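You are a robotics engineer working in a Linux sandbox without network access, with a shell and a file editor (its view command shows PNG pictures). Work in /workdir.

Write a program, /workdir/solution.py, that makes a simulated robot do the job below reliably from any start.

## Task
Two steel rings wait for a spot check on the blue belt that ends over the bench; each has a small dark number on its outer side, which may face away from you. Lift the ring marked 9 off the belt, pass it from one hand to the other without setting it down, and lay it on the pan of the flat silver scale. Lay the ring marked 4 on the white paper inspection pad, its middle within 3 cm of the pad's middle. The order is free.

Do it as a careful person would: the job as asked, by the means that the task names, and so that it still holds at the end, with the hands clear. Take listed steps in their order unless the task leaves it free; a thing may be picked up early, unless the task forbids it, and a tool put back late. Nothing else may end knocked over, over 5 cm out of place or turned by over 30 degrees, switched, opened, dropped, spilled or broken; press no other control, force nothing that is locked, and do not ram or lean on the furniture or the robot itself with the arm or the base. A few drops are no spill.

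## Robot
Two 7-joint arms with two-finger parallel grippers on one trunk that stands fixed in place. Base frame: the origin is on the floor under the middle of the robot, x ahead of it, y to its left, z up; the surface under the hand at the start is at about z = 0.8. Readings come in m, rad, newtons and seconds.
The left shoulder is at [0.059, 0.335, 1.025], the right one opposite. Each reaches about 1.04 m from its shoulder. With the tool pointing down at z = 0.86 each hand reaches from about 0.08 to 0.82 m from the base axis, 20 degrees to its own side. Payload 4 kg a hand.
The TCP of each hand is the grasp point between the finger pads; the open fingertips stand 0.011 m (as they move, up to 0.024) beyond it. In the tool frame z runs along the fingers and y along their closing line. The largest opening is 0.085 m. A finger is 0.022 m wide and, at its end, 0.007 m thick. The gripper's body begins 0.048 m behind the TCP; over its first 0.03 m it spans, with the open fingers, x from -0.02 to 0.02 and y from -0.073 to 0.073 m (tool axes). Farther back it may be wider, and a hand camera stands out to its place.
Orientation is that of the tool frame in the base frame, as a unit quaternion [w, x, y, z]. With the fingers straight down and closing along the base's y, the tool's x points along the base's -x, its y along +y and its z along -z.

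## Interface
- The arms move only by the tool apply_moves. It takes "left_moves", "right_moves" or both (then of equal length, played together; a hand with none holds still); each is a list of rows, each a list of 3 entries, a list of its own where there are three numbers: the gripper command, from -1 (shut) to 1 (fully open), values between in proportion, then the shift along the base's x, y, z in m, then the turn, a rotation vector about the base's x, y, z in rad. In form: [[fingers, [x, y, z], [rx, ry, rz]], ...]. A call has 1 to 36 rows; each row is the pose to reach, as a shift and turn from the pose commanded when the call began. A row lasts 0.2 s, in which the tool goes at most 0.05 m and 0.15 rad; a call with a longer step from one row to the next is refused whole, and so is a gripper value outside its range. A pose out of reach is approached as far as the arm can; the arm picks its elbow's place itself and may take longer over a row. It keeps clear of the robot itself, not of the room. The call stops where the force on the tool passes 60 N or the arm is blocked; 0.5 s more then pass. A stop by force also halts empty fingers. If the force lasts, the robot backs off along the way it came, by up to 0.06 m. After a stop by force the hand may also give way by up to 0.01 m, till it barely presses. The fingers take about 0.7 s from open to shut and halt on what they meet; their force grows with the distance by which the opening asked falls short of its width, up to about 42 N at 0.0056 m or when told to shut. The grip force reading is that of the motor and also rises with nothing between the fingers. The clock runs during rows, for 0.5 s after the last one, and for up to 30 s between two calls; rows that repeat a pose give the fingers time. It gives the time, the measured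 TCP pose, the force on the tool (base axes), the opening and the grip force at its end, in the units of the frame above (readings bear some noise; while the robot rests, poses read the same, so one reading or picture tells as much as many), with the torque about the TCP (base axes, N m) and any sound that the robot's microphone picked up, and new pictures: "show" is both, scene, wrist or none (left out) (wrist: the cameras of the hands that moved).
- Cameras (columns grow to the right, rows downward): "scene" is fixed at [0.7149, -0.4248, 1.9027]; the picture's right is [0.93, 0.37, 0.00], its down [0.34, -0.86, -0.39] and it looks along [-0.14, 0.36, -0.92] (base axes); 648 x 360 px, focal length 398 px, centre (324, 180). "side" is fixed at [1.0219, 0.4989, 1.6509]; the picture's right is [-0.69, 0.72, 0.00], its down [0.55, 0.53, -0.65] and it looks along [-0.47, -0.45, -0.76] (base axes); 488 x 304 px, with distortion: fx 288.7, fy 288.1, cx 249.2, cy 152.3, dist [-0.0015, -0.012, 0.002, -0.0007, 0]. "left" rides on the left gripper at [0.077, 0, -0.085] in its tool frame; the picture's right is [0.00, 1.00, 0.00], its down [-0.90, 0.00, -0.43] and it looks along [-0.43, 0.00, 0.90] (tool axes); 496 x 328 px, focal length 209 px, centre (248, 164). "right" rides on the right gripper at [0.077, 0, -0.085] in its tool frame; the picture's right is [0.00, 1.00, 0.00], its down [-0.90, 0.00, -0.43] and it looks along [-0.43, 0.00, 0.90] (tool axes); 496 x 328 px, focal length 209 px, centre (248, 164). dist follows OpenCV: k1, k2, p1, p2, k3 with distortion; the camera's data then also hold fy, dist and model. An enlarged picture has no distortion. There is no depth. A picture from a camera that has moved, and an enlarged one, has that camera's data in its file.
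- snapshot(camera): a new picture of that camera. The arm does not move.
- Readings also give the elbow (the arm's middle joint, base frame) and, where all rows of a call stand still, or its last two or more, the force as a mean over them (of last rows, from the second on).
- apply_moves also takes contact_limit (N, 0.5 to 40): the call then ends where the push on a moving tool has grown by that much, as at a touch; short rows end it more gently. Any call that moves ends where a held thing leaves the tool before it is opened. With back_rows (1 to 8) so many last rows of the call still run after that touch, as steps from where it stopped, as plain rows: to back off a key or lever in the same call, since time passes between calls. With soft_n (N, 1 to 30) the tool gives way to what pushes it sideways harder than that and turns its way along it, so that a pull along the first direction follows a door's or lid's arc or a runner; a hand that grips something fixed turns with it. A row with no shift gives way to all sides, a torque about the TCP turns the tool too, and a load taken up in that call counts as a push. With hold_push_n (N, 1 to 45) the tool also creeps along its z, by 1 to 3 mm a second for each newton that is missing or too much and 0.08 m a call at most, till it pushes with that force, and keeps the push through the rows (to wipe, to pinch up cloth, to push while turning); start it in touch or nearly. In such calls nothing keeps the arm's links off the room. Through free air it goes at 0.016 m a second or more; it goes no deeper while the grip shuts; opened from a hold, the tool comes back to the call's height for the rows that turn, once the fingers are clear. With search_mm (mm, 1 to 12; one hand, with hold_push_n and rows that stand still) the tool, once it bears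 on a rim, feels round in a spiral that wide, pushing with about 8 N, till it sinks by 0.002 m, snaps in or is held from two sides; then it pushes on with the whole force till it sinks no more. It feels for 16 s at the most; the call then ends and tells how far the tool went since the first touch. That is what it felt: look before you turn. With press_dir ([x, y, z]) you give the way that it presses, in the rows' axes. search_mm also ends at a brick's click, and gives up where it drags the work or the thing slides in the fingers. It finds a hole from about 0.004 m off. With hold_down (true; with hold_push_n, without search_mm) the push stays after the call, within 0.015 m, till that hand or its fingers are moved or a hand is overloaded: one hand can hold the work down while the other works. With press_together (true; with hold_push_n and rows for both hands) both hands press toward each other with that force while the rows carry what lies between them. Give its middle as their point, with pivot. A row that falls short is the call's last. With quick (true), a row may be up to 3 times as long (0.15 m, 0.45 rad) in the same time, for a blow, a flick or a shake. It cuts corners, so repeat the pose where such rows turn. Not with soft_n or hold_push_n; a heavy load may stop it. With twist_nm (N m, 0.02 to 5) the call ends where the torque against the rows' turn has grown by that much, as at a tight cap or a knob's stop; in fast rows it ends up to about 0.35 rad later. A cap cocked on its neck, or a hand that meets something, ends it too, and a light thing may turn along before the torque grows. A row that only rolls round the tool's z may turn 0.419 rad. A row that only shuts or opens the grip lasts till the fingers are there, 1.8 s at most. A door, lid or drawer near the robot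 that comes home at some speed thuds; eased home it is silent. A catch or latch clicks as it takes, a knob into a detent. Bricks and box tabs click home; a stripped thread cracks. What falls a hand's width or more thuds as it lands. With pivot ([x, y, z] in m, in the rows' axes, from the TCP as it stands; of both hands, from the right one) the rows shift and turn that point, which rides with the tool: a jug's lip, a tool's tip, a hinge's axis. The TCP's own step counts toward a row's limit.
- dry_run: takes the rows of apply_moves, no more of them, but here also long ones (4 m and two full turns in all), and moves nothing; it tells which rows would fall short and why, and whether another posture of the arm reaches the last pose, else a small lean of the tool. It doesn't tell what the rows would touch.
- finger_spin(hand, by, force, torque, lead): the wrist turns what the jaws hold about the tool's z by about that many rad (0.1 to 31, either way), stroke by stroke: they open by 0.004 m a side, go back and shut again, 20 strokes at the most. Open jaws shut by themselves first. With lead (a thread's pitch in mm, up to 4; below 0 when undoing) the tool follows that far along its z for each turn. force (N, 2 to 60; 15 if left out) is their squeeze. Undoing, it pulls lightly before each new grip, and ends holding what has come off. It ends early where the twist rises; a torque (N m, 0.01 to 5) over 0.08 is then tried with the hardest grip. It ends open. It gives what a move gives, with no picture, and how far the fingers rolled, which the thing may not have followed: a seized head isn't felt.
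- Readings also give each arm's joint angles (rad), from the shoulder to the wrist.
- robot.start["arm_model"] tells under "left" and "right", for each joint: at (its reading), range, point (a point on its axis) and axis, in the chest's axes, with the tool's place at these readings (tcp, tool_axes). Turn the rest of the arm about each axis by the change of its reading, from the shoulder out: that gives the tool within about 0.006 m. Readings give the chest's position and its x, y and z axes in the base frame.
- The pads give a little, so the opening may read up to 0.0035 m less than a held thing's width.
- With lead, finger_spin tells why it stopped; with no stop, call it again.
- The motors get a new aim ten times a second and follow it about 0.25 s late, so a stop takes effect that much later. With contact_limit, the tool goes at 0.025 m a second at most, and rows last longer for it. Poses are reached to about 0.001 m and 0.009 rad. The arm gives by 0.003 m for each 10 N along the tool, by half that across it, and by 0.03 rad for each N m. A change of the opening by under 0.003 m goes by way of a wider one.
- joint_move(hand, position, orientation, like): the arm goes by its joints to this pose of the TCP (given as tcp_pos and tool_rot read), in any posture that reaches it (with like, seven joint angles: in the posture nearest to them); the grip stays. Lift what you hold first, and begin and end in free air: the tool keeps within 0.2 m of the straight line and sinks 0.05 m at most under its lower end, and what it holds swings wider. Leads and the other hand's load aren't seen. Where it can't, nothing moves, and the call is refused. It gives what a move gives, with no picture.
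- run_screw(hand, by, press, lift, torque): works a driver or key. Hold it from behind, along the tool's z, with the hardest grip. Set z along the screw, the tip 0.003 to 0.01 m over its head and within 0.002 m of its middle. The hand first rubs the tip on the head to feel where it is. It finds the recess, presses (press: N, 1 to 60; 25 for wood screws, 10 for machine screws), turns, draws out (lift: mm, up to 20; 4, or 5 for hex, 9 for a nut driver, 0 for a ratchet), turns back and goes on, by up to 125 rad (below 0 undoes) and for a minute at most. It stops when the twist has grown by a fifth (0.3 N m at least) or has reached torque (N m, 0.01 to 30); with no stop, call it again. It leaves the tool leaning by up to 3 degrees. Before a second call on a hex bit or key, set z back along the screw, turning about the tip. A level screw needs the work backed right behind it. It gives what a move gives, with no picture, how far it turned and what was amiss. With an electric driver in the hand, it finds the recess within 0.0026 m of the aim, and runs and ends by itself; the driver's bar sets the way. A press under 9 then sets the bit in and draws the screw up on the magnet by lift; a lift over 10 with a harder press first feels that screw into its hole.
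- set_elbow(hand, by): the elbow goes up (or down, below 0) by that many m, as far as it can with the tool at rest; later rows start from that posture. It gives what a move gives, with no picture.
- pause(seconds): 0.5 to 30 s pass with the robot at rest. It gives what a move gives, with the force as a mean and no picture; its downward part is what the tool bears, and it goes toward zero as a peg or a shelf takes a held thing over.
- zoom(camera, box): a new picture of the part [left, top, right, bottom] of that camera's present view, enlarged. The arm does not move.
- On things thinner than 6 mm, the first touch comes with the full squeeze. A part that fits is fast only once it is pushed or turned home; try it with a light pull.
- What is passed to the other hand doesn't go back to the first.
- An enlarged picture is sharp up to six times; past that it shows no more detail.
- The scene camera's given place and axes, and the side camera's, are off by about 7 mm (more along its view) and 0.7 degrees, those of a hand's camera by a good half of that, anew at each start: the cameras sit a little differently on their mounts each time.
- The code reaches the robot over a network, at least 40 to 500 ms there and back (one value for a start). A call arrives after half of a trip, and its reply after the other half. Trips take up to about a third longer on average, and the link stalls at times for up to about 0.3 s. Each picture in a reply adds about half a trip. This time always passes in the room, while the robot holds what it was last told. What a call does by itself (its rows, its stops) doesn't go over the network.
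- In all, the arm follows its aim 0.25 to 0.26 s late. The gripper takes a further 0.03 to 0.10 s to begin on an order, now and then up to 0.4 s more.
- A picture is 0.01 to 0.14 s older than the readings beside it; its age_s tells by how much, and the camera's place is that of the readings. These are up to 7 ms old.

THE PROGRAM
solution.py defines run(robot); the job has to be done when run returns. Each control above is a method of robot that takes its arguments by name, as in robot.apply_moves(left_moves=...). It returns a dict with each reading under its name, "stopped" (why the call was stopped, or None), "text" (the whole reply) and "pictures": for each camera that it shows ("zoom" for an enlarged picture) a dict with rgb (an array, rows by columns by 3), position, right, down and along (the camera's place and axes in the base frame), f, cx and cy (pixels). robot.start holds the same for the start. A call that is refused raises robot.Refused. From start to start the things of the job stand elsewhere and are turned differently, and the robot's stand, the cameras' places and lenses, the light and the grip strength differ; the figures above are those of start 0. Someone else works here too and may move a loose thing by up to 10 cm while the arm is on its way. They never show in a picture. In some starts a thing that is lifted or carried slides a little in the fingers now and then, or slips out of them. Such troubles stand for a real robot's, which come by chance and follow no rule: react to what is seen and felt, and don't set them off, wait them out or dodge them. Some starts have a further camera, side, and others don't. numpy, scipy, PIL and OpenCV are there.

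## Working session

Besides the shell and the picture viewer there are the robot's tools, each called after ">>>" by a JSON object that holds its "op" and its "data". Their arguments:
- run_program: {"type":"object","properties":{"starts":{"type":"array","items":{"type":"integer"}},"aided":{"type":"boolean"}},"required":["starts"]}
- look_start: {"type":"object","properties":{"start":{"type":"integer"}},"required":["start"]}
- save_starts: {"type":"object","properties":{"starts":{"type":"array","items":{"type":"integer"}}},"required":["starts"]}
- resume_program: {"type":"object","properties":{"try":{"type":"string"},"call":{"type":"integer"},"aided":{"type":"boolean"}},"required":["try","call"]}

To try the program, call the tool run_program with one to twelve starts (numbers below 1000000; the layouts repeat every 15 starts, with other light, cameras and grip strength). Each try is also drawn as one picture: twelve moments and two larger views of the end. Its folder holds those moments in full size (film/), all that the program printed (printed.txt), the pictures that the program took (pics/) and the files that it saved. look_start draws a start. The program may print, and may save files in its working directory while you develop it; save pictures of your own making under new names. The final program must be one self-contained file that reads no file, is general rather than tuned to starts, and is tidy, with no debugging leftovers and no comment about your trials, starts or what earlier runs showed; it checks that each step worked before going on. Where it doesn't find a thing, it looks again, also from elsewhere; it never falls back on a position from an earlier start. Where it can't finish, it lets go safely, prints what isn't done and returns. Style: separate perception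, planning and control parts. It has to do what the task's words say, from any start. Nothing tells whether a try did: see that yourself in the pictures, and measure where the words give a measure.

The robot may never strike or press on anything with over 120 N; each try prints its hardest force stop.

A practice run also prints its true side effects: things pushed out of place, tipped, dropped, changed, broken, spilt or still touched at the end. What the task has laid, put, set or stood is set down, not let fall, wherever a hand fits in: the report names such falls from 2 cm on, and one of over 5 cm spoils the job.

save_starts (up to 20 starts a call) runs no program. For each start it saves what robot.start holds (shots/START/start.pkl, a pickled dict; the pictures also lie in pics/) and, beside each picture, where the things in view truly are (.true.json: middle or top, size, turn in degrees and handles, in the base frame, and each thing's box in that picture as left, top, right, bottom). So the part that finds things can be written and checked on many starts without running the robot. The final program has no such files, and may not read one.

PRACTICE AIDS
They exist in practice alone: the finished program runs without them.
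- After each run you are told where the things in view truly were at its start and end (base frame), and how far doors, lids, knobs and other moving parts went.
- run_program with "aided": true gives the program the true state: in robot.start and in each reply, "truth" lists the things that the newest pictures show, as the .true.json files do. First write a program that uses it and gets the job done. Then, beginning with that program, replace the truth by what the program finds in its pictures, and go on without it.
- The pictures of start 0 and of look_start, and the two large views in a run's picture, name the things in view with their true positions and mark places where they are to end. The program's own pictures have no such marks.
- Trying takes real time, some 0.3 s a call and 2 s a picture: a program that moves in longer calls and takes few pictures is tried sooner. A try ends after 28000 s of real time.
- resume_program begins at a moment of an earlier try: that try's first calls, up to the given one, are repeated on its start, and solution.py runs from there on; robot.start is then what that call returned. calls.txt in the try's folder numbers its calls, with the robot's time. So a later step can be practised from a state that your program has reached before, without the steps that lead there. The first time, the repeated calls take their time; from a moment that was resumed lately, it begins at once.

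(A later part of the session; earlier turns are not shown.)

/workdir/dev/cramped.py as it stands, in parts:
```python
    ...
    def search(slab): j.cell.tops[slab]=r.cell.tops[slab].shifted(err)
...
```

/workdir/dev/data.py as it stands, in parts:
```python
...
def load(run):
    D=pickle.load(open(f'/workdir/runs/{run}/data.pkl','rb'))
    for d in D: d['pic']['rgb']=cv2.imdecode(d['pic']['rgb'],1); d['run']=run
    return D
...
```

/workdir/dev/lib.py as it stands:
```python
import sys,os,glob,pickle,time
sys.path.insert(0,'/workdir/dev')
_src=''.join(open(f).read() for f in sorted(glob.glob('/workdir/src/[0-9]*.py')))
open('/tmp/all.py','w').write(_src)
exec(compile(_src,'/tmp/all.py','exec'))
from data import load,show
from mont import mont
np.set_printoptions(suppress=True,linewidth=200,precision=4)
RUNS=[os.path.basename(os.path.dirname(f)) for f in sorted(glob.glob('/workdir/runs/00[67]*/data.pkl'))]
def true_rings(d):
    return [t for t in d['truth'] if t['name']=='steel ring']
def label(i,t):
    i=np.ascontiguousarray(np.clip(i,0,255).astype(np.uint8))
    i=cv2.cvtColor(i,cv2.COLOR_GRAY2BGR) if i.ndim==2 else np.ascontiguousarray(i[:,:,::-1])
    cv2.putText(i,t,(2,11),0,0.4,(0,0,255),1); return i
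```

>>> {"op": "run_program", "data": {"starts": [11,2,3,4,5,6], "aided": true}}

```text
start 11: the program ran to its end; ended at 210 s after 134 calls; force stops 0; side effects: none; picture: runs/036_start11/film.png
truly, at the start (base frame, m): steel ring middle [0.828, 0.277, 0.893], turned -116.0 degrees; bench scale pan top [0.408, -0.32, 0.818], turned -90.0 degrees; steel ring middle [0.557, 0.291, 0.893], turned -155.0 degrees; inspection pad middle [0.495, -0.063, 0.804], turned -78.0 degrees; height gauge lever middle [0.648, -0.193, 0.938], turned to -0.0 degrees (shut 0.0, open 60.0); bench scale middle [0.39, -0.32, 0.809], turned -90.0 degrees; gauge platen middle [0.65, -0.15, 0.838], slid to -0.0 (shut 0.0, open 0.055); height gauge middle [0.67, -0.15, 0.905], turned -90.0 degrees; bench scale tare button middle [0.304, -0.375, 0.819], slid to -0.0 (shut 0.0, open 0.002)
truly, at the end (base frame, m): steel ring middle [0.41, -0.321, 0.831], turned 161.0 degrees; bench scale pan top [0.408, -0.32, 0.818], turned -90.0 degrees; steel ring middle [0.494, -0.063, 0.822], turned 125.0 degrees; inspection pad middle [0.495, -0.063, 0.804], turned -78.0 degrees; bench scale middle [0.39, -0.32, 0.809], turned -90.0 degrees; bench scale tare button middle [0.304, -0.375, 0.819], slid to -0.0 (shut 0.0, open 0.002); height gauge lever middle [0.648, -0.193, 0.938], turned to -0.0 degrees (shut 0.0, open 60.0); rubber stamp middle [0.67, -0.295, 0.839], turned -90.0 degrees; nail brush middle [0.7, -0.41, 0.817], turned -88.0 degrees; air valve middle [0.592, -0.65, 0.86], turned to 0.0 degrees (shut 0.0, open 90.0); gauge platen middle [0.65, -0.15, 0.838], slid to -0.0 (shut 0.0, open 0.055); height gauge middle [0.67, -0.15, 0.905], turned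 -90.0 degrees; sponge middle [0.675, -0.535, 0.816]
truly, parts that move: height gauge lever turns from 0 (shut) to 60 (open) degrees: -0 at the start, -0 to -0 on the way, -0 at the end; gauge platen slides from 0 (shut) to 55 (open) mm: -0 at the start, -0 to -0 on the way, -0 at the end; bench scale tare button slides from 0 (shut) to 2 (open) mm: -0 at the start, -0 to -0 on the way, -0 at the end; air valve turns from 0 (shut) to 90 (open) degrees: 0 at the start, 0 to 0 on the way, 0 at the end; mastering button slides from 0 (shut) to 4 (open) mm: -0 at the start, -0 to -0 on the way, -0 at the end; height gauge zero button slides from 0 (shut) to 4 (open) mm: -0 at the start, -0 to -0 on the way, -0 at the end; gauge start button slides from 0 (shut) to 4 (open) mm: -0 at the start, -0 to -0 on the way, -0 at the end; tool drawer slides from 0 (shut) to 360 (open) mm: 0 at the start, 0 to 0 on the way, 0 at the end
EXP drop:9:l:belt:-0.066:-0.02:0.015:-70
Ring 9: forced drop.
Ring 9: it slipped out of the left hand.
Ring 9: it slipped out of the left hand.
Ring 9 was passed from hand to hand and laid on the scale.
Ring 4 was laid on the inspection pad.

start 2: the program ran to its end; ended at 172 s after 114 calls; force stops 0; side effects: none; picture: runs/036_start2/film.png
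truly, at the start (base frame, m): steel ring middle [0.881, 0.269, 0.893], turned -174.0 degrees; bench scale pan top [0.408, -0.32, 0.818], turned -90.0 degrees; steel ring middle [0.677, 0.304, 0.893], turned 60.0 degrees; inspection pad middle [0.494, 0.093, 0.804], turned -21.0 degrees; height gauge lever middle [0.648, -0.193, 0.938], turned to -0.0 degrees (shut 0.0, open 60.0); gauge platen middle [0.65, -0.15, 0.838], slid to -0.0 (shut 0.0, open 0.055); height gauge middle [0.67, -0.15, 0.905], turned -90.0 degrees; bench scale middle [0.39, -0.32, 0.809], turned -90.0 degrees; height gauge zero button middle [0.735, -0.105, 0.839], slid to -0.0 (shut 0.0, open 0.004); rubber stamp middle [0.67, -0.295, 0.839], turned -90.0 degrees; bench scale tare button middle [0.304, -0.375, 0.819], slid to -0.0 (shut 0.0, open 0.002)
truly, at the end (base frame, m): steel ring middle [0.411, -0.32, 0.831], turned 107.0 degrees; bench scale pan top [0.408, -0.32, 0.818], turned -90.0 degrees; steel ring middle [0.495, 0.092, 0.822], turned -20.0 degrees; inspection pad middle [0.494, 0.093, 0.804], turned -21.0 degrees; bench scale middle [0.39, -0.32, 0.809], turned -90.0 degrees; bench scale tare button middle [0.304, -0.375, 0.819], slid to -0.0 (shut 0.0, open 0.002); height gauge lever middle [0.648, -0.193, 0.938], turned to -0.0 degrees (shut 0.0, open 60.0); rubber stamp middle [0.67, -0.295, 0.839], turned -90.0 degrees; nail brush middle [0.7, -0.41, 0.817], turned -88.0 degrees; air valve middle [0.592, -0.65, 0.86], turned to 0.0 degrees (shut 0.0, open 90.0); gauge platen middle [0.65, -0.15, 0.838], slid to -0.0 (shut 0.0, open 0.055); height gauge middle [0.67, -0.15, 0.905], turned -90.0 degrees; sponge middle [0.675, -0.535, 0.816]
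truly, parts that move: height gauge lever turns from 0 (shut) to 60 (open) degrees: -0 at the start, -0 to -0 on the way, -0 at the end; gauge platen slides from 0 (shut) to 55 (open) mm: -0 at the start, -0 to -0 on the way, -0 at the end; height gauge zero button slides from 0 (shut) to 4 (open) mm: -0 at the start, -0 to -0 on the way, -0 at the end; bench scale tare button slides from 0 (shut) to 2 (open) mm: -0 at the start, -0 to -0 on the way, -0 at the end; air valve turns from 0 (shut) to 90 (open) degrees: 0 at the start, 0 to 0 on the way, 0 at the end; mastering button slides from 0 (shut) to 4 (open) mm: -0 at the start, -0 to -0 on the way, -0 at the end; ramp roller turns from 0 (shut) to 360 (open) degrees: 0 at the start, 0 to 0 on the way, 0 at the end; ramp roller turns from 0 (shut) to 360 (open) degrees: 0 at the start, 0 to 0 on the way, 0 at the end
EXP drop:9:l:belt:-0.075:-0.08:0.015:-70
Ring 9: forced drop.
Ring 9 was passed from hand to hand and laid on the scale.
Ring 4 was laid on the inspection pad.

start 3: the program ran to its end; ended at 204 s after 111 calls; force stops 0; side effects: none; picture: runs/036_start3/film.png
truly, at the start (base frame, m): steel ring middle [0.834, 0.277, 0.893], turned 87.0 degrees; bench scale pan top [0.408, -0.32, 0.818], turned -90.0 degrees; steel ring middle [0.608, 0.289, 0.893], turned -14.0 degrees; inspection pad middle [0.493, 0.014, 0.804], turned -74.0 degrees; height gauge lever middle [0.648, -0.193, 0.938], turned to -0.0 degrees (shut 0.0, open 60.0); bench scale middle [0.39, -0.32, 0.809], turned -90.0 degrees; gauge platen middle [0.65, -0.15, 0.838], slid to -0.0 (shut 0.0, open 0.055); height gauge middle [0.67, -0.15, 0.905], turned -90.0 degrees; bench scale tare button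 middle [0.304, -0.375, 0.819], slid to -0.0 (shut 0.0, open 0.002); rubber stamp middle [0.67, -0.295, 0.839], turned -90.0 degrees; height gauge zero button middle [0.735, -0.105, 0.839], slid to -0.0 (shut 0.0, open 0.004); gauge start button middle [0.775, -0.295, 0.864], slid to -0.0 (shut 0.0, open 0.004); tool drawer middle [0.403, -0.33, 0.687], slid to 0.0 (shut 0.0, open 0.36)
truly, at the end (base frame, m): steel ring middle [0.407, 0.138, 0.813], turned 33.0 degrees; bench scale pan top [0.408, -0.32, 0.818], turned -90.0 degrees; steel ring middle [0.491, 0.015, 0.822], turned -94.0 degrees; inspection pad middle [0.493, 0.014, 0.804], turned -74.0 degrees; bench scale middle [0.39, -0.32, 0.809], turned -90.0 degrees; bench scale tare button middle [0.304, -0.375, 0.819], slid to -0.0 (shut 0.0, open 0.002); height gauge lever middle [0.648, -0.193, 0.938], turned to -0.0 degrees (shut 0.0, open 60.0); rubber stamp middle [0.67, -0.295, 0.839], turned -90.0 degrees; nail brush middle [0.7, -0.41, 0.817], turned -88.0 degrees; air valve middle [0.592, -0.65, 0.86], turned to 0.0 degrees (shut 0.0, open 90.0); gauge platen middle [0.65, -0.15, 0.838], slid to -0.0 (shut 0.0, open 0.055); height gauge middle [0.67, -0.15, 0.905], turned -90.0 degrees; sponge middle [0.675, -0.535, 0.816]; mastering button middle [0.775, -0.35, 0.864], slid to -0.0 (shut 0.0, open 0.004); reset button middle [0.775, -0.405, 0.864], slid to -0.0 (shut 0.0, open 0.004)
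truly, parts that move: height gauge lever turns from 0 (shut) to 60 (open) degrees: -0 at the start, -0 to -0 on the way, -0 at the end; gauge platen slides from 0 (shut) to 55 (open) mm: -0 at the start, -0 to -0 on the way, -0 at the end; bench scale tare button slides from 0 (shut) to 2 (open) mm: -0 at the start, -0 to -0 on the way, -0 at the end; height gauge zero button slides from 0 (shut) to 4 (open) mm: -0 at the start, -0 to -0 on the way, -0 at the end; gauge start button slides from 0 (shut) to 4 (open) mm: -0 at the start, -0 to -0 on the way, -0 at the end; tool drawer slides from 0 (shut) to 360 (open) mm: 0 at the start, 0 to 0 on the way, 0 at the end; air valve turns from 0 (shut) to 90 (open) degrees: 0 at the start, 0 to 0 on the way, 0 at the end; mastering button slides from 0 (shut) to 4 (open) mm: -0 at the start, -0 to -0 on the way, -0 at the end
EXP drop:9:l:belt:-0.02:-0.15:0.02:-60
Ring 9: forced drop.
Ring 9: there is no free place for ring 9.
Ring 9: there is no free place for ring 9.
Ring 9: there is no free place for ring 9.
Ring 9: there is no free place for ring 9.
Ring 9: there is no free place for ring 9.
Ring 9: there is no free place for ring 9.
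Ring 9: there is no free place for ring 9.
Ring 9: there is no free place for ring 9.
Ring 9: there is no free place for ring 9.
Not done: ring 9 was not passed from hand to hand and laid on the scale.
Ring 4 was laid on the inspection pad.

start 4: the program ran to its end; ended at 236 s after 125 calls; force stops 0; side effects: none; picture: runs/036_start4/film.png
truly, at the start (base frame, m): steel ring middle [0.959, 0.276, 0.893], turned 24.0 degrees; bench scale pan top [0.408, -0.32, 0.818], turned -90.0 degrees; steel ring middle [0.574, 0.306, 0.893], turned -135.0 degrees; inspection pad middle [0.454, 0.034, 0.804], turned 167.0 degrees; height gauge lever middle [0.648, -0.193, 0.938], turned to -0.0 degrees (shut 0.0, open 60.0); gauge platen middle [0.65, -0.15, 0.838], slid to -0.0 (shut 0.0, open 0.055); height gauge middle [0.67, -0.15, 0.905], turned -90.0 degrees; bench scale middle [0.39, -0.32, 0.809], turned -90.0 degrees; height gauge zero button middle [0.735, -0.105, 0.839], slid to -0.0 (shut 0.0, open 0.004); rubber stamp middle [0.67, -0.295, 0.839], turned -90.0 degrees; bench scale tare button middle [0.304, -0.375, 0.819], slid to -0.0 (shut 0.0, open 0.002)
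truly, at the end (base frame, m): steel ring middle [0.408, -0.324, 0.831], turned -36.0 degrees; bench scale pan top [0.408, -0.32, 0.818], turned -90.0 degrees; steel ring middle [0.453, 0.033, 0.822], turned 155.0 degrees; inspection pad middle [0.454, 0.034, 0.804], turned 167.0 degrees; bench scale middle [0.39, -0.32, 0.809], turned -90.0 degrees; bench scale tare button middle [0.304, -0.375, 0.819], slid to -0.0 (shut 0.0, open 0.002); height gauge lever middle [0.648, -0.193, 0.938], turned to -0.0 degrees (shut 0.0, open 60.0); rubber stamp middle [0.67, -0.295, 0.839], turned -90.0 degrees; nail brush middle [0.7, -0.41, 0.817], turned -88.0 degrees; air valve middle [0.592, -0.65, 0.86], turned to 0.0 degrees (shut 0.0, open 90.0); gauge platen middle [0.65, -0.15, 0.838], slid to -0.0 (shut 0.0, open 0.055); height gauge middle [0.67, -0.15, 0.905], turned -90.0 degrees; sponge middle [0.675, -0.535, 0.816]; mastering button middle [0.775, -0.35, 0.864], slid to -0.0 (shut 0.0, open 0.004); reset button middle [0.775, -0.405, 0.864], slid to -0.0 (shut 0.0, open 0.004)
truly, parts that move: height gauge lever turns from 0 (shut) to 60 (open) degrees: -0 at the start, -0 to -0 on the way, -0 at the end; gauge platen slides from 0 (shut) to 55 (open) mm: -0 at the start, -0 to -0 on the way, -0 at the end; height gauge zero button slides from 0 (shut) to 4 (open) mm: -0 at the start, -0 to -0 on the way, -0 at the end; bench scale tare button slides from 0 (shut) to 2 (open) mm: -0 at the start, -0 to -0 on the way, -0 at the end; air valve turns from 0 (shut) to 90 (open) degrees: 0 at the start, 0 to 0 on the way, 0 at the end; mastering button slides from 0 (shut) to 4 (open) mm: -0 at the start, -0 to -0 on the way, -0 at the end; ramp roller turns from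 0 (shut) to 360 (open) degrees: 0 at the start, 0 to 0 on the way, 0 at the end; ramp roller turns from 0 (shut) to 360 (open) degrees: 0 at the start, 0 to 0 on the way, 0 at the end
EXP drop:4:l:belt:0.012:-0.125:0.035:-30
Ring 4: forced drop.
Ring 4: it slipped out of the left hand.
Ring 9 was passed from hand to hand and laid on the scale.
Ring 4 was laid on the inspection pad.

start 5: the program ran to its end; ended at 165 s after 98 calls; force stops 0; side effects: none; picture: runs/036_start5/film.png
truly, at the start (base frame, m): steel ring middle [0.927, 0.31, 0.893], turned -47.0 degrees; bench scale pan top [0.408, -0.32, 0.818], turned -90.0 degrees; steel ring middle [0.813, 0.263, 0.893], turned -92.0 degrees; inspection pad middle [0.379, -0.035, 0.804], turned -178.0 degrees; height gauge lever middle [0.648, -0.193, 0.938], turned to -0.0 degrees (shut 0.0, open 60.0); gauge platen middle [0.65, -0.15, 0.838], slid to -0.0 (shut 0.0, open 0.055); height gauge middle [0.67, -0.15, 0.905], turned -90.0 degrees; bench scale middle [0.39, -0.32, 0.809], turned -90.0 degrees; height gauge zero button middle [0.735, -0.105, 0.839], slid to -0.0 (shut 0.0, open 0.004); rubber stamp middle [0.67, -0.295, 0.839], turned -90.0 degrees; bench scale tare button middle [0.304, -0.375, 0.819], slid to -0.0 (shut 0.0, open 0.002)
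truly, at the end (base frame, m): steel ring middle [0.408, -0.319, 0.831], turned -133.0 degrees; bench scale pan top [0.408, -0.32, 0.818], turned -90.0 degrees; steel ring middle [0.378, -0.034, 0.822], turned -130.0 degrees; inspection pad middle [0.379, -0.035, 0.804], turned -178.0 degrees; bench scale middle [0.39, -0.32, 0.809], turned -90.0 degrees; bench scale tare button middle [0.304, -0.375, 0.819], slid to -0.0 (shut 0.0, open 0.002); height gauge lever middle [0.648, -0.193, 0.938], turned to -0.0 degrees (shut 0.0, open 60.0); rubber stamp middle [0.67, -0.295, 0.839], turned -90.0 degrees; nail brush middle [0.7, -0.41, 0.817], turned -88.0 degrees; air valve middle [0.592, -0.65, 0.86], turned to 0.0 degrees (shut 0.0, open 90.0); gauge platen middle [0.65, -0.15, 0.838], slid to -0.0 (shut 0.0, open 0.055); height gauge middle [0.67, -0.15, 0.905], turned -90.0 degrees; sponge middle [0.675, -0.535, 0.816]
truly, parts that move: height gauge lever turns from 0 (shut) to 60 (open) degrees: -0 at the start, -0 to -0 on the way, -0 at the end; gauge platen slides from 0 (shut) to 55 (open) mm: -0 at the start, -0 to -0 on the way, -0 at the end; height gauge zero button slides from 0 (shut) to 4 (open) mm: -0 at the start, -0 to -0 on the way, -0 at the end; bench scale tare button slides from 0 (shut) to 2 (open) mm: -0 at the start, -0 to -0 on the way, -0 at the end; air valve turns from 0 (shut) to 90 (open) degrees: 0 at the start, 0 to 0 on the way, 0 at the end; mastering button slides from 0 (shut) to 4 (open) mm: -0 at the start, -0 to -0 on the way, -0 at the end; ramp roller turns from 0 (shut) to 360 (open) degrees: 0 at the start, 0 to 0 on the way, 0 at the end; ramp roller turns from 0 (shut) to 360 (open) degrees: 0 at the start, 0 to 0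 on the way, 0 at the end
EXP wall:-1:40
Ring 9 was passed from hand to hand and laid on the scale.
Ring 4 was laid on the inspection pad.

start 6: the program ran to its end; ended at 218 s after 141 calls; force stops 0; side effects: none; picture: runs/036_start6/film.png
truly, at the start (base frame, m): steel ring middle [0.939, 0.355, 0.893], turned -171.0 degrees; bench scale pan top [0.458, -0.27, 0.818], turned -90.0 degrees; steel ring middle [0.721, 0.336, 0.893], turned -70.0 degrees; inspection pad middle [0.508, 0.033, 0.804], turned -18.0 degrees; bench scale middle [0.44, -0.27, 0.809], turned -90.0 degrees; height gauge lever middle [0.698, -0.143, 0.938], turned to -0.0 degrees (shut 0.0, open 60.0); bench scale tare button middle [0.354, -0.325, 0.819], slid to -0.0 (shut 0.0, open 0.002); gauge platen middle [0.7, -0.1, 0.838], slid to -0.0 (shut 0.0, open 0.055); height gauge middle [0.72, -0.1, 0.905], turned -90.0 degrees
truly, at the end (base frame, m): steel ring middle [0.457, -0.268, 0.831], turned 107.0 degrees; bench scale pan top [0.458, -0.27, 0.818], turned -90.0 degrees; steel ring middle [0.508, 0.032, 0.822], turned -149.0 degrees; inspection pad middle [0.508, 0.033, 0.804], turned -18.0 degrees; bench scale tare button middle [0.354, -0.325, 0.819], slid to -0.0 (shut 0.0, open 0.002); bench scale middle [0.44, -0.27, 0.809], turned -90.0 degrees; height gauge lever middle [0.698, -0.143, 0.938], turned to -0.0 degrees (shut 0.0, open 60.0); air valve middle [0.642, -0.6, 0.86], turned to 0.0 degrees (shut 0.0, open 90.0)
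truly, parts that move: height gauge lever turns from 0 (shut) to 60 (open) degrees: -0 at the start, -0 to -0 on the way, -0 at the end; bench scale tare button slides from 0 (shut) to 2 (open) mm: -0 at the start, -0 to -0 on the way, -0 at the end; gauge platen slides from 0 (shut) to 55 (open) mm: -0 at the start, -0 to -0 on the way, -0 at the end; air valve turns from 0 (shut) to 90 (open) degrees: 0 at the start, 0 to 0 on the way, 0 at the end; ramp roller turns from 0 (shut) to 360 (open) degrees: 0 at the start, 0 to 0 on the way, 0 at the end; ramp roller turns from 0 (shut) to 360 (open) degrees: 0 at the start, 0 to 0 on the way, 0 at the end; height gauge zero button slides from 0 (shut) to 4 (open) mm: -0 at the start, -0 to -0 on the way, -0 at the end; ramp roller turns from 0 (shut) to 360 (open) degrees: 0 at the start, 0 to 0 on the way, 0 at the end
EXP drop:9:l:belt:-0.07:0.055:0.015:-70
Ring 4: it slipped out of the left hand.
Ring 9: forced drop.
Ring 9: it slipped out of the left hand.
Ring 9 was passed from hand to hand and laid on the scale.
Ring 4 was laid on the inspection pad.
```

```bash
cd /workdir && awk '/EXP drop at/{f=1} f' runs/036_start3/trace.txt | cut -c1-200 | head -90; for s in 11 2 4 6; do echo "== $s"; awk '/EXP drop at/{f=1} f' runs/036_start$s/trace.txt | grep -E "EXP|choose_grip|GRIP" | cut -c1-150 | head -5; done
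```

```text
EXP drop at P[0.503 0.141 0.898]lean0.3h-0
  L t101.2 rows3  [0.499 0.146 0.908] h-60 t53 err [-2.8  2.5  1.4] q [-0.8  0.9 -1.2  2.2 -0.2 -0.1  1.4] el1.28 w0.0852 F [ 0.4  0.1 -0.1]  
  L t103.2 rows3  [0.499 0.146 0.908] h-60 t53 err [-2.8  2.5  1.4] q [-0.8  0.9 -1.2  2.2 -0.2 -0.1  1.4] el1.28 w0.0001 F [-0.5 -0.6  0.8]  
>> back_off 
  L t105.2 rows3  [0.499 0.146 0.908] h-60 t53 err [-2.8  2.5  1.4] q [-0.8  0.9 -1.2  2.2 -0.2 -0.1  1.4] el1.28 w0.0853 F [-0.2 -0.3  0.5]  
  L t106.6 rows4  [0.499 0.146 0.948] h-60 t53 err [ 0.3 -0.8  0.2] q [-0.9  0.8 -1.2  2.2 -0.3  0.1  1.3] el1.31 w0.0853 F [ 1.5 -0.1 -0.9]  
>> pick  left ring9@P[0.503 0.141 0.898]lean0.3h-0
>> search_ring  left ring9@P[0.503 0.141 0.898]lean0.3h-0
  L t109.2 rows9  [0.495 0.183 0.964] h-80 t30 err [-0.9 -0.7 -0.6] q [-0.7  0.6 -0.9  1.8 -0.1  0.8  1.3] el1.38 w0.0853 F [-0.1 -0.4 -0.4]  
    fit_ring  P[0.475 0.135 0.818]lean0.0h0 0.015 -> P[0.474 0.135 0.813]lean0.1h-0 (0.1s)
    taking_grip P[-0.004  0.     0.007]lean127.0h0 -> [130,P[-0.006 -0.033  0.018]lean152.0h0] (0.0s)
    taking_grip P[-0.004  0.     0.007]lean123.0h0 -> [130,P[-0.006 -0.033  0.018]lean152.0h0] (0.0s)
    taking_grip P[-0.008 -0.033  0.017]lean140.0h0 -> [180,P[-0.007 -0.033  0.018]lean145.0h0] (0.1s)
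    choose_grip  left ring9@P[0.474 0.135 0.813]lean0.1h-0 -> [-80,P[-0.008 -0.033  0.017]lean140.0h0,[P[0.346 0.022 0.875]lean140.0h-80]] (1.3s)
  L t113.2 rows7  [0.472 0.142 0.901] h-80 t40 err [-0.9  0.5  1.6] q [-0.7  0.8 -1.   2.  -0.1  0.4  1.4] el1.34 w0.0853 F [ 0.3  0.2 -0.2]  
    fit_ring  P[0.474 0.135 0.813]lean0.1h-0 0.020 -> P[0.473 0.135 0.813]lean0.4h0 (0.1s)
  L t115.2 rows3  [0.472 0.142 0.901] h-80 t40 err [-1.   0.5  1.5] q [-0.7  0.8 -1.   2.  -0.1  0.4  1.4] el1.34 w0.0322 F [ 0.   0.3 -1.1]  
  L t117.1 rows6  [0.439 0.137 0.862] h-80 t40 err [-0.6  1.1 -0.1] q [-0.7  0.8 -1.   2.2 -0.1  0.3  1.4] el1.32 w0.0322 F [ 0.4 -1.2  0.2]  
  L t118.1 rows2  [0.439 0.137 0.862] h-80 t40 err [-0.9  1.  -0.3] q [-0.7  0.8 -1.   2.2 -0.1  0.3  1.4] el1.32 w0.0322 F [0.7 0.4 0.6]  
  L t119.1 rows2  [0.438 0.138 0.861] h-80 t40 err [-0.9  1.2 -0.7] q [-0.7  0.8 -1.   2.2 -0.1  0.3  1.4] el1.32 w0.0322 F [-0.3 -0.6  0.1]  
  L t121.2 rows2 feel [0.439 0.138 0.829] h-80 t40 err [ 0.6 -0.4 -1.2] q [-0.6  0.9 -0.9  2.2 -0.1  0.2  1.4] el1.29 w0.0322 F [-0.1 -0.3  0.4]  
  L t122.8 rows3  [0.439 0.138 0.829] h-80 t40 err [ 0.4 -0.4 -1.5] q [-0.6  0.9 -0.9  2.2 -0.1  0.2  1.4] el1.29 w0.0147 F [ 1.7 -0.8  1.5]  
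  L t124.7 rows6  [0.438 0.143 0.865] h-80 t40 err [-0.2  0.8  0.3] q [-0.7  0.8 -1.   2.2 -0.1  0.3  1.4] el1.32 w0.0147 F [-0.2 -0.7 -4. ]  
>> hand_over  ring9@P[0.473 0.139 0.847]lean0.8h0
    taking_grip P[-0.009 -0.034  0.018]lean140.2h0 -> [160,P[-0.008 -0.033  0.017]lean138.0h0] (0.1s)
>> carry  left P[0.41  0.14  0.858]lean0.0h0 -80.000
  L t126.8 rows6  [0.375 0.143 0.876] h-80 t40 err [-0.1  2.   0.7] q [-0.8  0.7 -1.1  2.3 -0.1  0.2  1.4] el1.34 w0.0147 F [-0.7  0.  -4.5]  
    fit_held_ring  P[0.41  0.138 0.857]lean0.2h-80 -> P[0.408 0.14  0.858]lean0.4h-0 (0.4s)
    GRIP left [ -7.2 -32.1  17.8] tilt40.1 roll0.9
    taking_grip P[-0.007 -0.032  0.018]lean139.9h1 -> [160,P[-0.007 -0.033  0.018]lean145.0h0] (0.3s)
  R t129.3 rows3  [ 0.42 -0.37  1.14] h70 t28 err [-0.3  0.1  0. ] q [-1.   0.1 -0.6  1.5 -0.4  1.5  1.7] el1.44 w0.032 F [0.4 0.3 0.2]  
  R t134.7 rows23  [0.429 0.07  0.957] h80 t35 err [-0.4  1.5  1. ] q [ 0.1  0.5 -0.7  1.8 -0.3  0.4  1. ] el1.40 w0.032 F [0.6 0.3 0.7]  
    fit_held_ring  P[0.408 0.14  0.858]lean0.4h-80 -> P[0.408 0.14  0.858]lean0.5h-0 (0.5s)
    GRIP left [ -7.2 -32.   18. ] tilt40.1 roll1.0
  R t136.7 rows4  [0.433 0.093 0.924] h80 t35 err [-0.5 -0.6 -0.1] q [ 0.2  0.6 -0.6  1.8 -0.2  0.4  0.9] el1.38 w0.032 F [ 0.3 -0.4 -0.9]  
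    fit_held_ring  P[0.408 0.14  0.858]lean0.5h-80 -> P[0.408 0.14  0.858]lean0.5h-0 (0.4s)
    GRIP left [ -7.2 -32.   18. ] tilt40.0 roll1.1
  R t138.5 rows3  [0.436 0.109 0.902] h80 t35 err [-0.5 -0.1  0.9] q [ 0.3  0.6 -0.6  1.8 -0.2  0.3  0.9] el1.36 w0.032 F [-0.6  0.2  0.4]  
    fit_held_ring  P[0.408 0.14  0.858]lean0.5h-80 -> P[0.408 0.14  0.858]lean0.3h-0 (0.5s)
    GRIP left [ -7.2 -32.   18. ] tilt39.9 roll1.0
  R t140.2 rows2  [0.436 0.109 0.902] h80 t35 err [-0.2 -1.2  0.6] q [ 0.3  0.6 -0.6  1.8 -0.2  0.3  0.9] el1.37 w0.032 F [ 0.4  0.6 -0.6]  
  R t141.2 rows2  [0.436 0.108 0.902] h80 t35 err [-0.5 -0.4  0.1] q [ 0.2  0.6 -0.6  1.8 -0.2  0.3  0.9] el1.36 w0.032 F [-0.2  0.   0. ]  
  R t142.2 rows2  [0.436 0.109 0.902] h80 t35 err [-0.3 -1.   0.8] q [ 0.3  0.6 -0.6  1.8 -0.2  0.3  0.9] el1.37 w0.032 F [-0.2 -0.3 -0.5]  
  R t143.2 rows2  [0.436 0.108 0.903] h80 t35 err [-0.4 -0.   0.1] q [ 0.2  0.6 -0.6  1.8 -0.2  0.3  0.9] el1.37 w0.032 F [ 0.1  0.2 -0.1]  
  R t145.3 rows2 feel [0.439 0.126 0.876] h80 t35 err [-0.3  0.1  0.2] q [ 0.3  0.7 -0.6  1.8 -0.2  0.2  0.9] el1.35 w0.032 F [-0.6  0.2 -0.1]  
  R t146.9 rows3  [0.439 0.126 0.876] h80 t35 err [ 0.2 -0.8  0.2] q [ 0.3  0.7 -0.5  1.8 -0.2  0.2  0.9] el1.35 w0.0147 F [-1.9  2.9  0.4]  
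  L t148.4 rows3  [0.375 0.143 0.876] h-80 t40 err [-0.3  1.8  0.9] q [-0.8  0.7 -1.1  2.3 -0.1  0.2  1.4] el1.34 w0.0324 F [0.7 0.3 0.4]  
  L t150.2 rows6  [0.369 0.178 0.919] h-80 t40 err [-2.4  0.2  1.4] q [-1.   0.6 -1.2  2.3 -0.2  0.4  1.5] el1.36 w0.0324 F [-0.1  0.3 -0.5]  
  L t151.6 rows4  [0.363 0.216 1.005] h-80 t40 err [-1.2  1.  -1.1] q [-1.4  0.5 -1.5  2.1 -0.2  0.8  1.5] el1.40 w0.0324 F [0.3 0.3 0.7]  
    fit_held_ring  P[0.408 0.139 0.856]lean0.5h80 -> P[0.412 0.135 0.871]lean19.3h1 (0.5s)
    GRIP right [ -3.9 -27.9  -6. ] tilt39.7 roll-18.7
>> lay  right scale
  L t156.5 rows18  [0.64 0.3  1.24] h0 t36 err [0.3 1.  0.1] q [-0.5  0.3 -0.8  1.2  0.4  1.2 -0.3] el1.43 w0.0324 F [0.1 0.7 0.7]  
    choose_seat  right [P[ 0.385 -0.336  0.831]lean0.0h0] -> None (0.1s)
>> put_aside  right
    choose_seat  right [P[0.41  0.14  0.813]lean0.0h0,P[0.41  0.18  0.813]lean0.0h0,P[0.38  0.11  0.813]lean0.0h0,P[0.38  0.02  0.813]lean0.0h0,P[0.38  0.14  0.813]lean0.0h0,P[ 0.38  -0.01   0.813]lea
>> back_off 
>> lay  right scale
    choose_seat  right [P[ 0.385 -0.336  0.831]lean0.0h0] -> None (0.1s)
>> put_aside  right
    choose_seat  right [P[0.41  0.14  0.813]lean0.0h0,P[0.41  0.18  0.813]lean0.0h0,P[0.38  0.11  0.813]lean0.0h0,P[0.38  0.02  0.813]lean0.0h0,P[0.38  0.14  0.813]lean0.0h0,P[ 0.38  -0.01   0.813]lea
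>> back_off 
>> lay  right scale
    choose_seat  right [P[ 0.385 -0.336  0.831]lean0.0h0] -> None (0.1s)
>> put_aside  right
    choose_seat  right [P[0.41  0.14  0.813]lean0.0h0,P[0.41  0.18  0.813]lean0.0h0,P[0.38  0.11  0.813]lean0.0h0,P[0.38  0.02  0.813]lean0.0h0,P[0.38  0.14  0.813]lean0.0h0,P[ 0.38  -0.01   0.813]lea
>> back_off 
>> lay  right scale
    choose_seat  right [P[ 0.385 -0.336  0.831]lean0.0h0] -> None (0.1s)
>> put_aside  right
    choose_seat  right [P[0.41  0.14  0.813]lean0.0h0,P[0.41  0.18  0.813]lean0.0h0,P[0.38  0.11  0.813]lean0.0h0,P[0.38  0.02  0.813]lean0.0h0,P[0.38  0.14  0.813]lean0.0h0,P[ 0.38  -0.01   0.813]lea
>> back_off 
>> lay  right scale
    choose_seat  right [P[ 0.385 -0.336  0.831]lean0.0h0] -> None (0.1s)
>> put_aside  right
    choose_seat  right [P[0.41  0.14  0.813]lean0.0h0,P[0.41  0.18  0.813]lean0.0h0,P[0.38  0.11  0.813]lean0.0h0,P[0.38  0.02  0.813]lean0.0h0,P[0.38  0.14  0.813]lean0.0h0,P[ 0.38  -0.01   0.813]lea
>> back_off 
>> lay  right scale
    choose_seat  right [P[ 0.385 -0.336  0.831]lean0.0h0] -> None (0.1s)
>> put_aside  right
    choose_seat  right [P[0.41  0.14  0.813]lean0.0h0,P[0.41  0.18  0.813]lean0.0h0,P[0.38  0.11  0.813]lean0.0h0,P[0.38  0.02  0.813]lean0.0h0,P[0.38  0.14  0.813]lean0.0h0,P[ 0.38  -0.01   0.813]lea
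>> back_off 
>> lay  right scale
    choose_seat  right [P[ 0.385 -0.336  0.831]lean0.0h0] -> None (0.1s)
>> put_aside  right
    choose_seat  right [P[0.41  0.14  0.813]lean0.0h0,P[0.41  0.18  0.813]lean0.0h0,P[0.38  0.11  0.813]lean0.0h0,P[0.38  0.02  0.813]lean0.0h0,P[0.38  0.14  0.813]lean0.0h0,P[ 0.38  -0.01   0.813]lea
>> back_off 
>> lay  right scale
    choose_seat  right [P[ 0.385 -0.336  0.831]lean0.0h0] -> None (0.1s)
>> put_aside  right
== 11
EXP drop at P[0.451 0.27  0.895]lean0.5h0
    choose_grip  left ring9@P[0.45  0.274 0.812]lean0.5h0 -> [-80,P[-0.008 -0.033  0.017]lean140.0h0,[P[0.373 0.082 0.875]lean140.0h-80]] (1.2s)
    choose_grip  left ring9@P[0.435 0.268 0.812]lean0.8h0 -> [-60,P[-0.004  0.     0.007]lean123.0h0,[P[0.406 0.084 0.865]lean123.0h-80]] (1.3s)
    choose_grip  left ring9@P[0.425 0.268 0.813]lean0.7h0 -> [-70,P[-0.004  0.     0.007]lean127.0h0,[P[0.406 0.084 0.865]lean127.0h-80]] (0.4s)
    GRIP left [-4.1  0.1  8.4] tilt52.7 roll0.3
== 2
EXP drop at P[0.442 0.211 0.894]lean0.1h0
    choose_grip  left ring9@P[0.441 0.211 0.812]lean0.2h0 -> [-80,P[-0.008 -0.033  0.017]lean140.0h0,[P[ 0.373 -0.008  0.875]lean140.0h-80]] (1.5s)
    GRIP left [ -7.  -32.   16.9] tilt41.7 roll-0.3
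    GRIP left [ -6.9 -32.2  17.6] tilt41.0 roll-0.1
    GRIP left [ -6.9 -32.2  17.4] tilt41.4 roll-0.1
== 4
EXP drop at P[0.531 0.166 0.914]lean0.3h-0
    choose_grip  left ring4@P[0.541 0.187 0.813]lean0.5h0 -> [20,P[-0.006 -0.033  0.018]lean152.0h0,[P[0.421 0.029 0.872]lean152.0h-80,P[0.421 0.029 0
    choose_grip  left ring4@P[0.503 0.135 0.813]lean0.4h0 -> [-10,P[-0.002  0.     0.007]lean155.0h0,[P[0.455 0.032 0.861]lean155.0h-80,P[0.455 0.032 
    GRIP left [-3.9 -0.4  6.2] tilt23.9 roll-0.9
    GRIP left [-3.9 -0.4  6. ] tilt23.4 roll-1.2
== 6
EXP drop at P[0.502 0.4   0.893]lean0.1h0
    choose_grip  left ring9@P[0.497 0.402 0.813]lean0.2h-0 -> [-50,P[-0.004  0.     0.007]lean127.0h0,[P[0.46  0.184 0.865]lean127.0h-80]] (0.3s)
    choose_grip  left ring9@P[0.449 0.2   0.813]lean0.2h0 -> [-80,P[-0.004  0.     0.007]lean127.0h0,[P[0.39  0.114 0.865]lean127.0h-80]] (0.2s)
    GRIP left [-4.2  0.1  8.4] tilt52.4 roll-0.0
    GRIP left [-4.1  0.1  8.4] tilt52.5 roll-0.1
```

View /workdir/runs/036_start3/film.png

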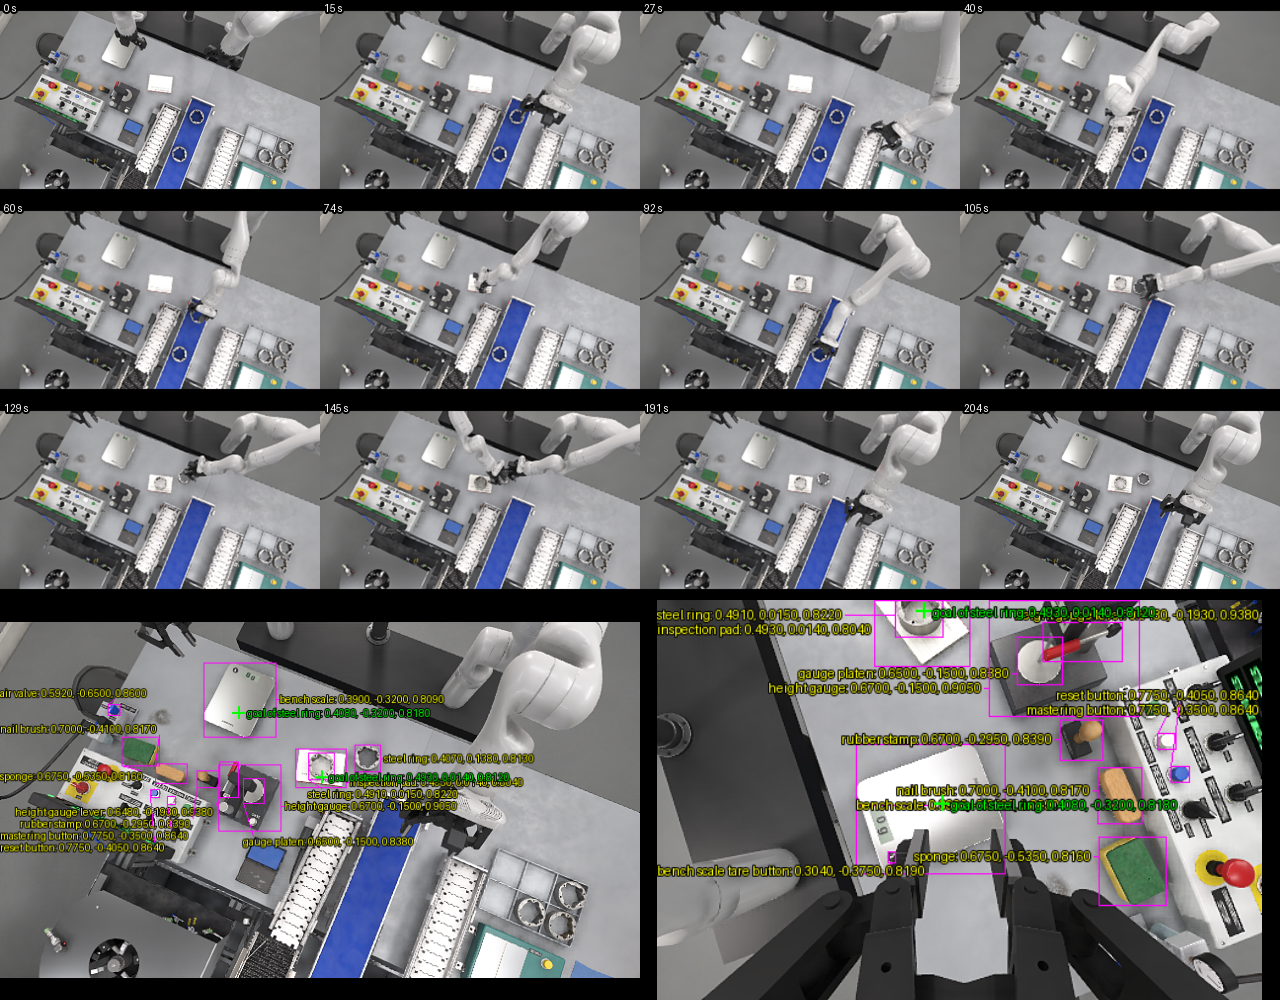

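```bash
cd /workdir && ls runs/036_start3/pics/*.png | tail -4; cat dev/runpics.py | head -40; cat dev/io_.py; f=$(ls runs/036_start3/pics/*zoom.png | tail -1); cat ${f%.png}.json; echo; cat ${f%.png}.true.json 2>/dev/null | head -c 600; cp $f /tmp/z.png; python3 -c "
from PIL import Image
i=Image.open('/tmp/z.png'); i.resize((992,656)).save('/tmp/z.png')"; grep -h "GRIP" runs/*/trace.txt | python3 -c "
import sys,re,numpy as np
R=[]
for l in sys.stdin:
    m=re.search(r'GRIP (\w+) \[(.*)\] tilt([\d.]+) roll(-?[\d.]+)',l)
    if m: R.append([m[1]=='right',*map(float,m[2].split()),float(m[3]),float(m[4])])
R=np.array(R); print(len(R))
for name,sel in (('span',abs(R[:,2])<15),('wall',abs(R[:,2])>=15)):
    print(name,sel.sum()); print(np.percentile(R[sel][:,1:],[0,1,5,50,95,99,100],axis=0).round(1))
print(R[abs(R[:,5])>4])
"
```

```text
runs/036_start3/pics/108_zoom.png
runs/036_start3/pics/119_zoom.png
runs/036_start3/pics/132_left.png
runs/036_start3/pics/133_zoom.png
from lib import *
import json,re
def pic(run,name):
    j=json.load(open(f'/workdir/runs/{run}/pics/{name}.json')); j['rgb']=cv2.imread(f'/workdir/runs/{run}/pics/{name}.png')[:,:,::-1]; return View.of(j)
def held(run):
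    n=int(run.split('start')[1]); st=pickle.load(open(f'/workdir/shots/{n}/start.pkl','rb'))
    L=open(f'/workdir/runs/{run}/trace.txt').read().split('\n')
    offs=[np.array([float(x) for x in re.search(r'\[\[(.*?)\]',l).group(1).split()]) for l in L if 'camera_offset' in l]
    Z=[os.path.basename(f)[:-4] for f in sorted(glob.glob(f'/workdir/runs/{run}/pics/*zoom.png'))]
    idx=[i for i,l in enumerate(L) if 'fit_ring' in l or 'camera_offset' in l][2:]
    if len(idx)!=len(Z): print('mismatch',run,len(idx),len(Z)); return
    M={}
    for side in ('left','right'):
        tool=Pose(np.array(st[side+'_tcp_pos']),Rotation.from_quat(np.roll(st[side+'_tool_rot'],-1)).as_matrix()); v=View.of(st['pictures'][side])
        M[side]=(tool.inverse().times(v.pose),camera_offset(v,tool)[0])
    for i,z in zip(idx,Z):
        if 'GRIP' in L[i+1]:
            side=L[i+1].split()[1]; v=pic(run,z); tool=v.pose.times(M[side][0].inverse()); v=replace(v,pose=Pose(v.pose.outward(M[side][1]),v.pose.R))
            g=np.array([float(x) for x in re.search(r'P\[(.*?)\]',L[i]).group(1).split()])
            yield z,side,v,tool,g,L[i+1].split(None,2)[2],'None' in L[i]
import json,cv2,numpy as np
def load(f):
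    f=f[:-4] if f.endswith('.png') else f
    d=json.load(open(f+'.json')); d={k:(np.array(v) if isinstance(v,list) else v) for k,v in d.items()}
    d['rgb']=cv2.imread(f+'.png')[:,:,::-1].copy(); return d
def ray(p,u,v):
    d=p['along']+p['right']*(u-p['cx'])/p['f']+p['down']*(v-p['cy'])/p['f']; return d/np.linalg.norm(d)
def tri(obs):
    A=np.zeros((3,3));b=np.zeros(3)
    for p,u,v in obs:
        d=ray(p,u,v);M=np.eye(3)-np.outer(d,d);A+=M;b+=M@p['position']
    return np.linalg.solve(A,b)
{"position": [0.4898, 0.0338, 1.0924], "right": [-0.9835, -0.1805, 0.0079], "down": [-0.1806, 0.9803, -0.0803], "along": [0.0068, -0.0804, -0.9968], "f": 684.7, "cx": 249.6, "cy": 160.7, "age_s": 0.019}
657
span 440
[[-12.   -0.6   5.2  15.   -4.1]
 [ -5.8  -0.5   5.4  23.1  -1.3]
 [ -4.7  -0.4   6.4  24.   -0.8]
 [ -3.2   0.    8.2  52.6   0.1]
 [ -1.2   0.3  15.4  53.8   0.7]
 [ -0.6   0.5  18.6  54.7   1.3]
 [ -0.4   0.6  22.2  58.3   2.5]]
wall 217
[[ -8.1 -33.9  -6.   14.9 -18.7]
 [ -7.4 -33.8  12.9  15.2  -2.8]
 [ -7.2 -33.5  16.2  19.4  -1.1]
 [ -6.  -32.8  18.1  27.7   0.4]
 [ -4.9 -15.9  21.1  41.    1.6]
 [ -4.   33.1  21.8  42.    2.4]
 [ -3.7  33.1  23.2  42.    2.7]]
[[  0.   -3.   -0.1   8.6  24.8  -4.1]
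 [  1.   -3.9 -27.9  -6.   39.7 -18.7]]
```

View /tmp/z.png

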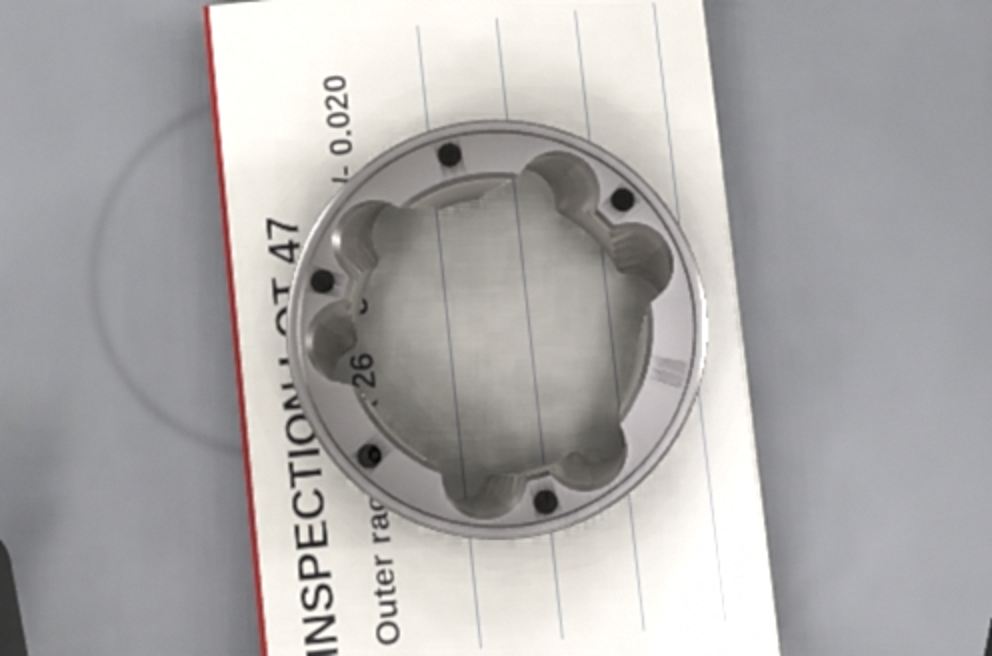

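```bash
cd /workdir && cat runs/036_start3/pics/119_zoom.json; echo; ls runs/036_start3/pics | grep 119; python3 -c "
import json
print([t for t in json.load(open('runs/036_start3/pics/119_zoom.true.json')) if 'ring' in str(t)])" 2>&1 | tail -1 | cut -c1-500; python3 -c "
from PIL import Image
i=Image.open('runs/036_start3/pics/119_zoom.png'); i.resize((992,656)).save('/tmp/z.png')"; grep -E "camera_offset" runs/036_start3/trace.txt; ls shots/3
```

```text
{"position": [0.441, 0.1398, 0.9879], "right": [0.9859, -0.1674, 0.0052], "down": [-0.1641, -0.9718, -0.1688], "along": [0.0333, 0.1656, -0.9856], "f": 329.2, "cx": 328.4, "cy": 89.9, "age_s": 0.035}
119_zoom.json
119_zoom.png
FileNotFoundError: [Errno 2] No such file or directory: 'runs/036_start3/pics/119_zoom.true.json'
    camera_offset  P[0.39  0.243 1.173]lean180.0h180 -> [[-0.002  0.001 -0.   ],0.599] (0.6s)
    camera_offset  P[ 0.433 -0.154  1.095]lean180.0h180 -> [[-0.    -0.    -0.003],0.611] (0.5s)
    camera_offset  P[ 0.42 -0.37  1.14]lean151.9h70 -> [[-0. -0. -0.],0.702] (0.3s)
    camera_offset  P[0.64 0.3  1.24]lean144.0h-0 -> [[-0.     0.    -0.001],0.681] (0.6s)
pics
start.pkl
```

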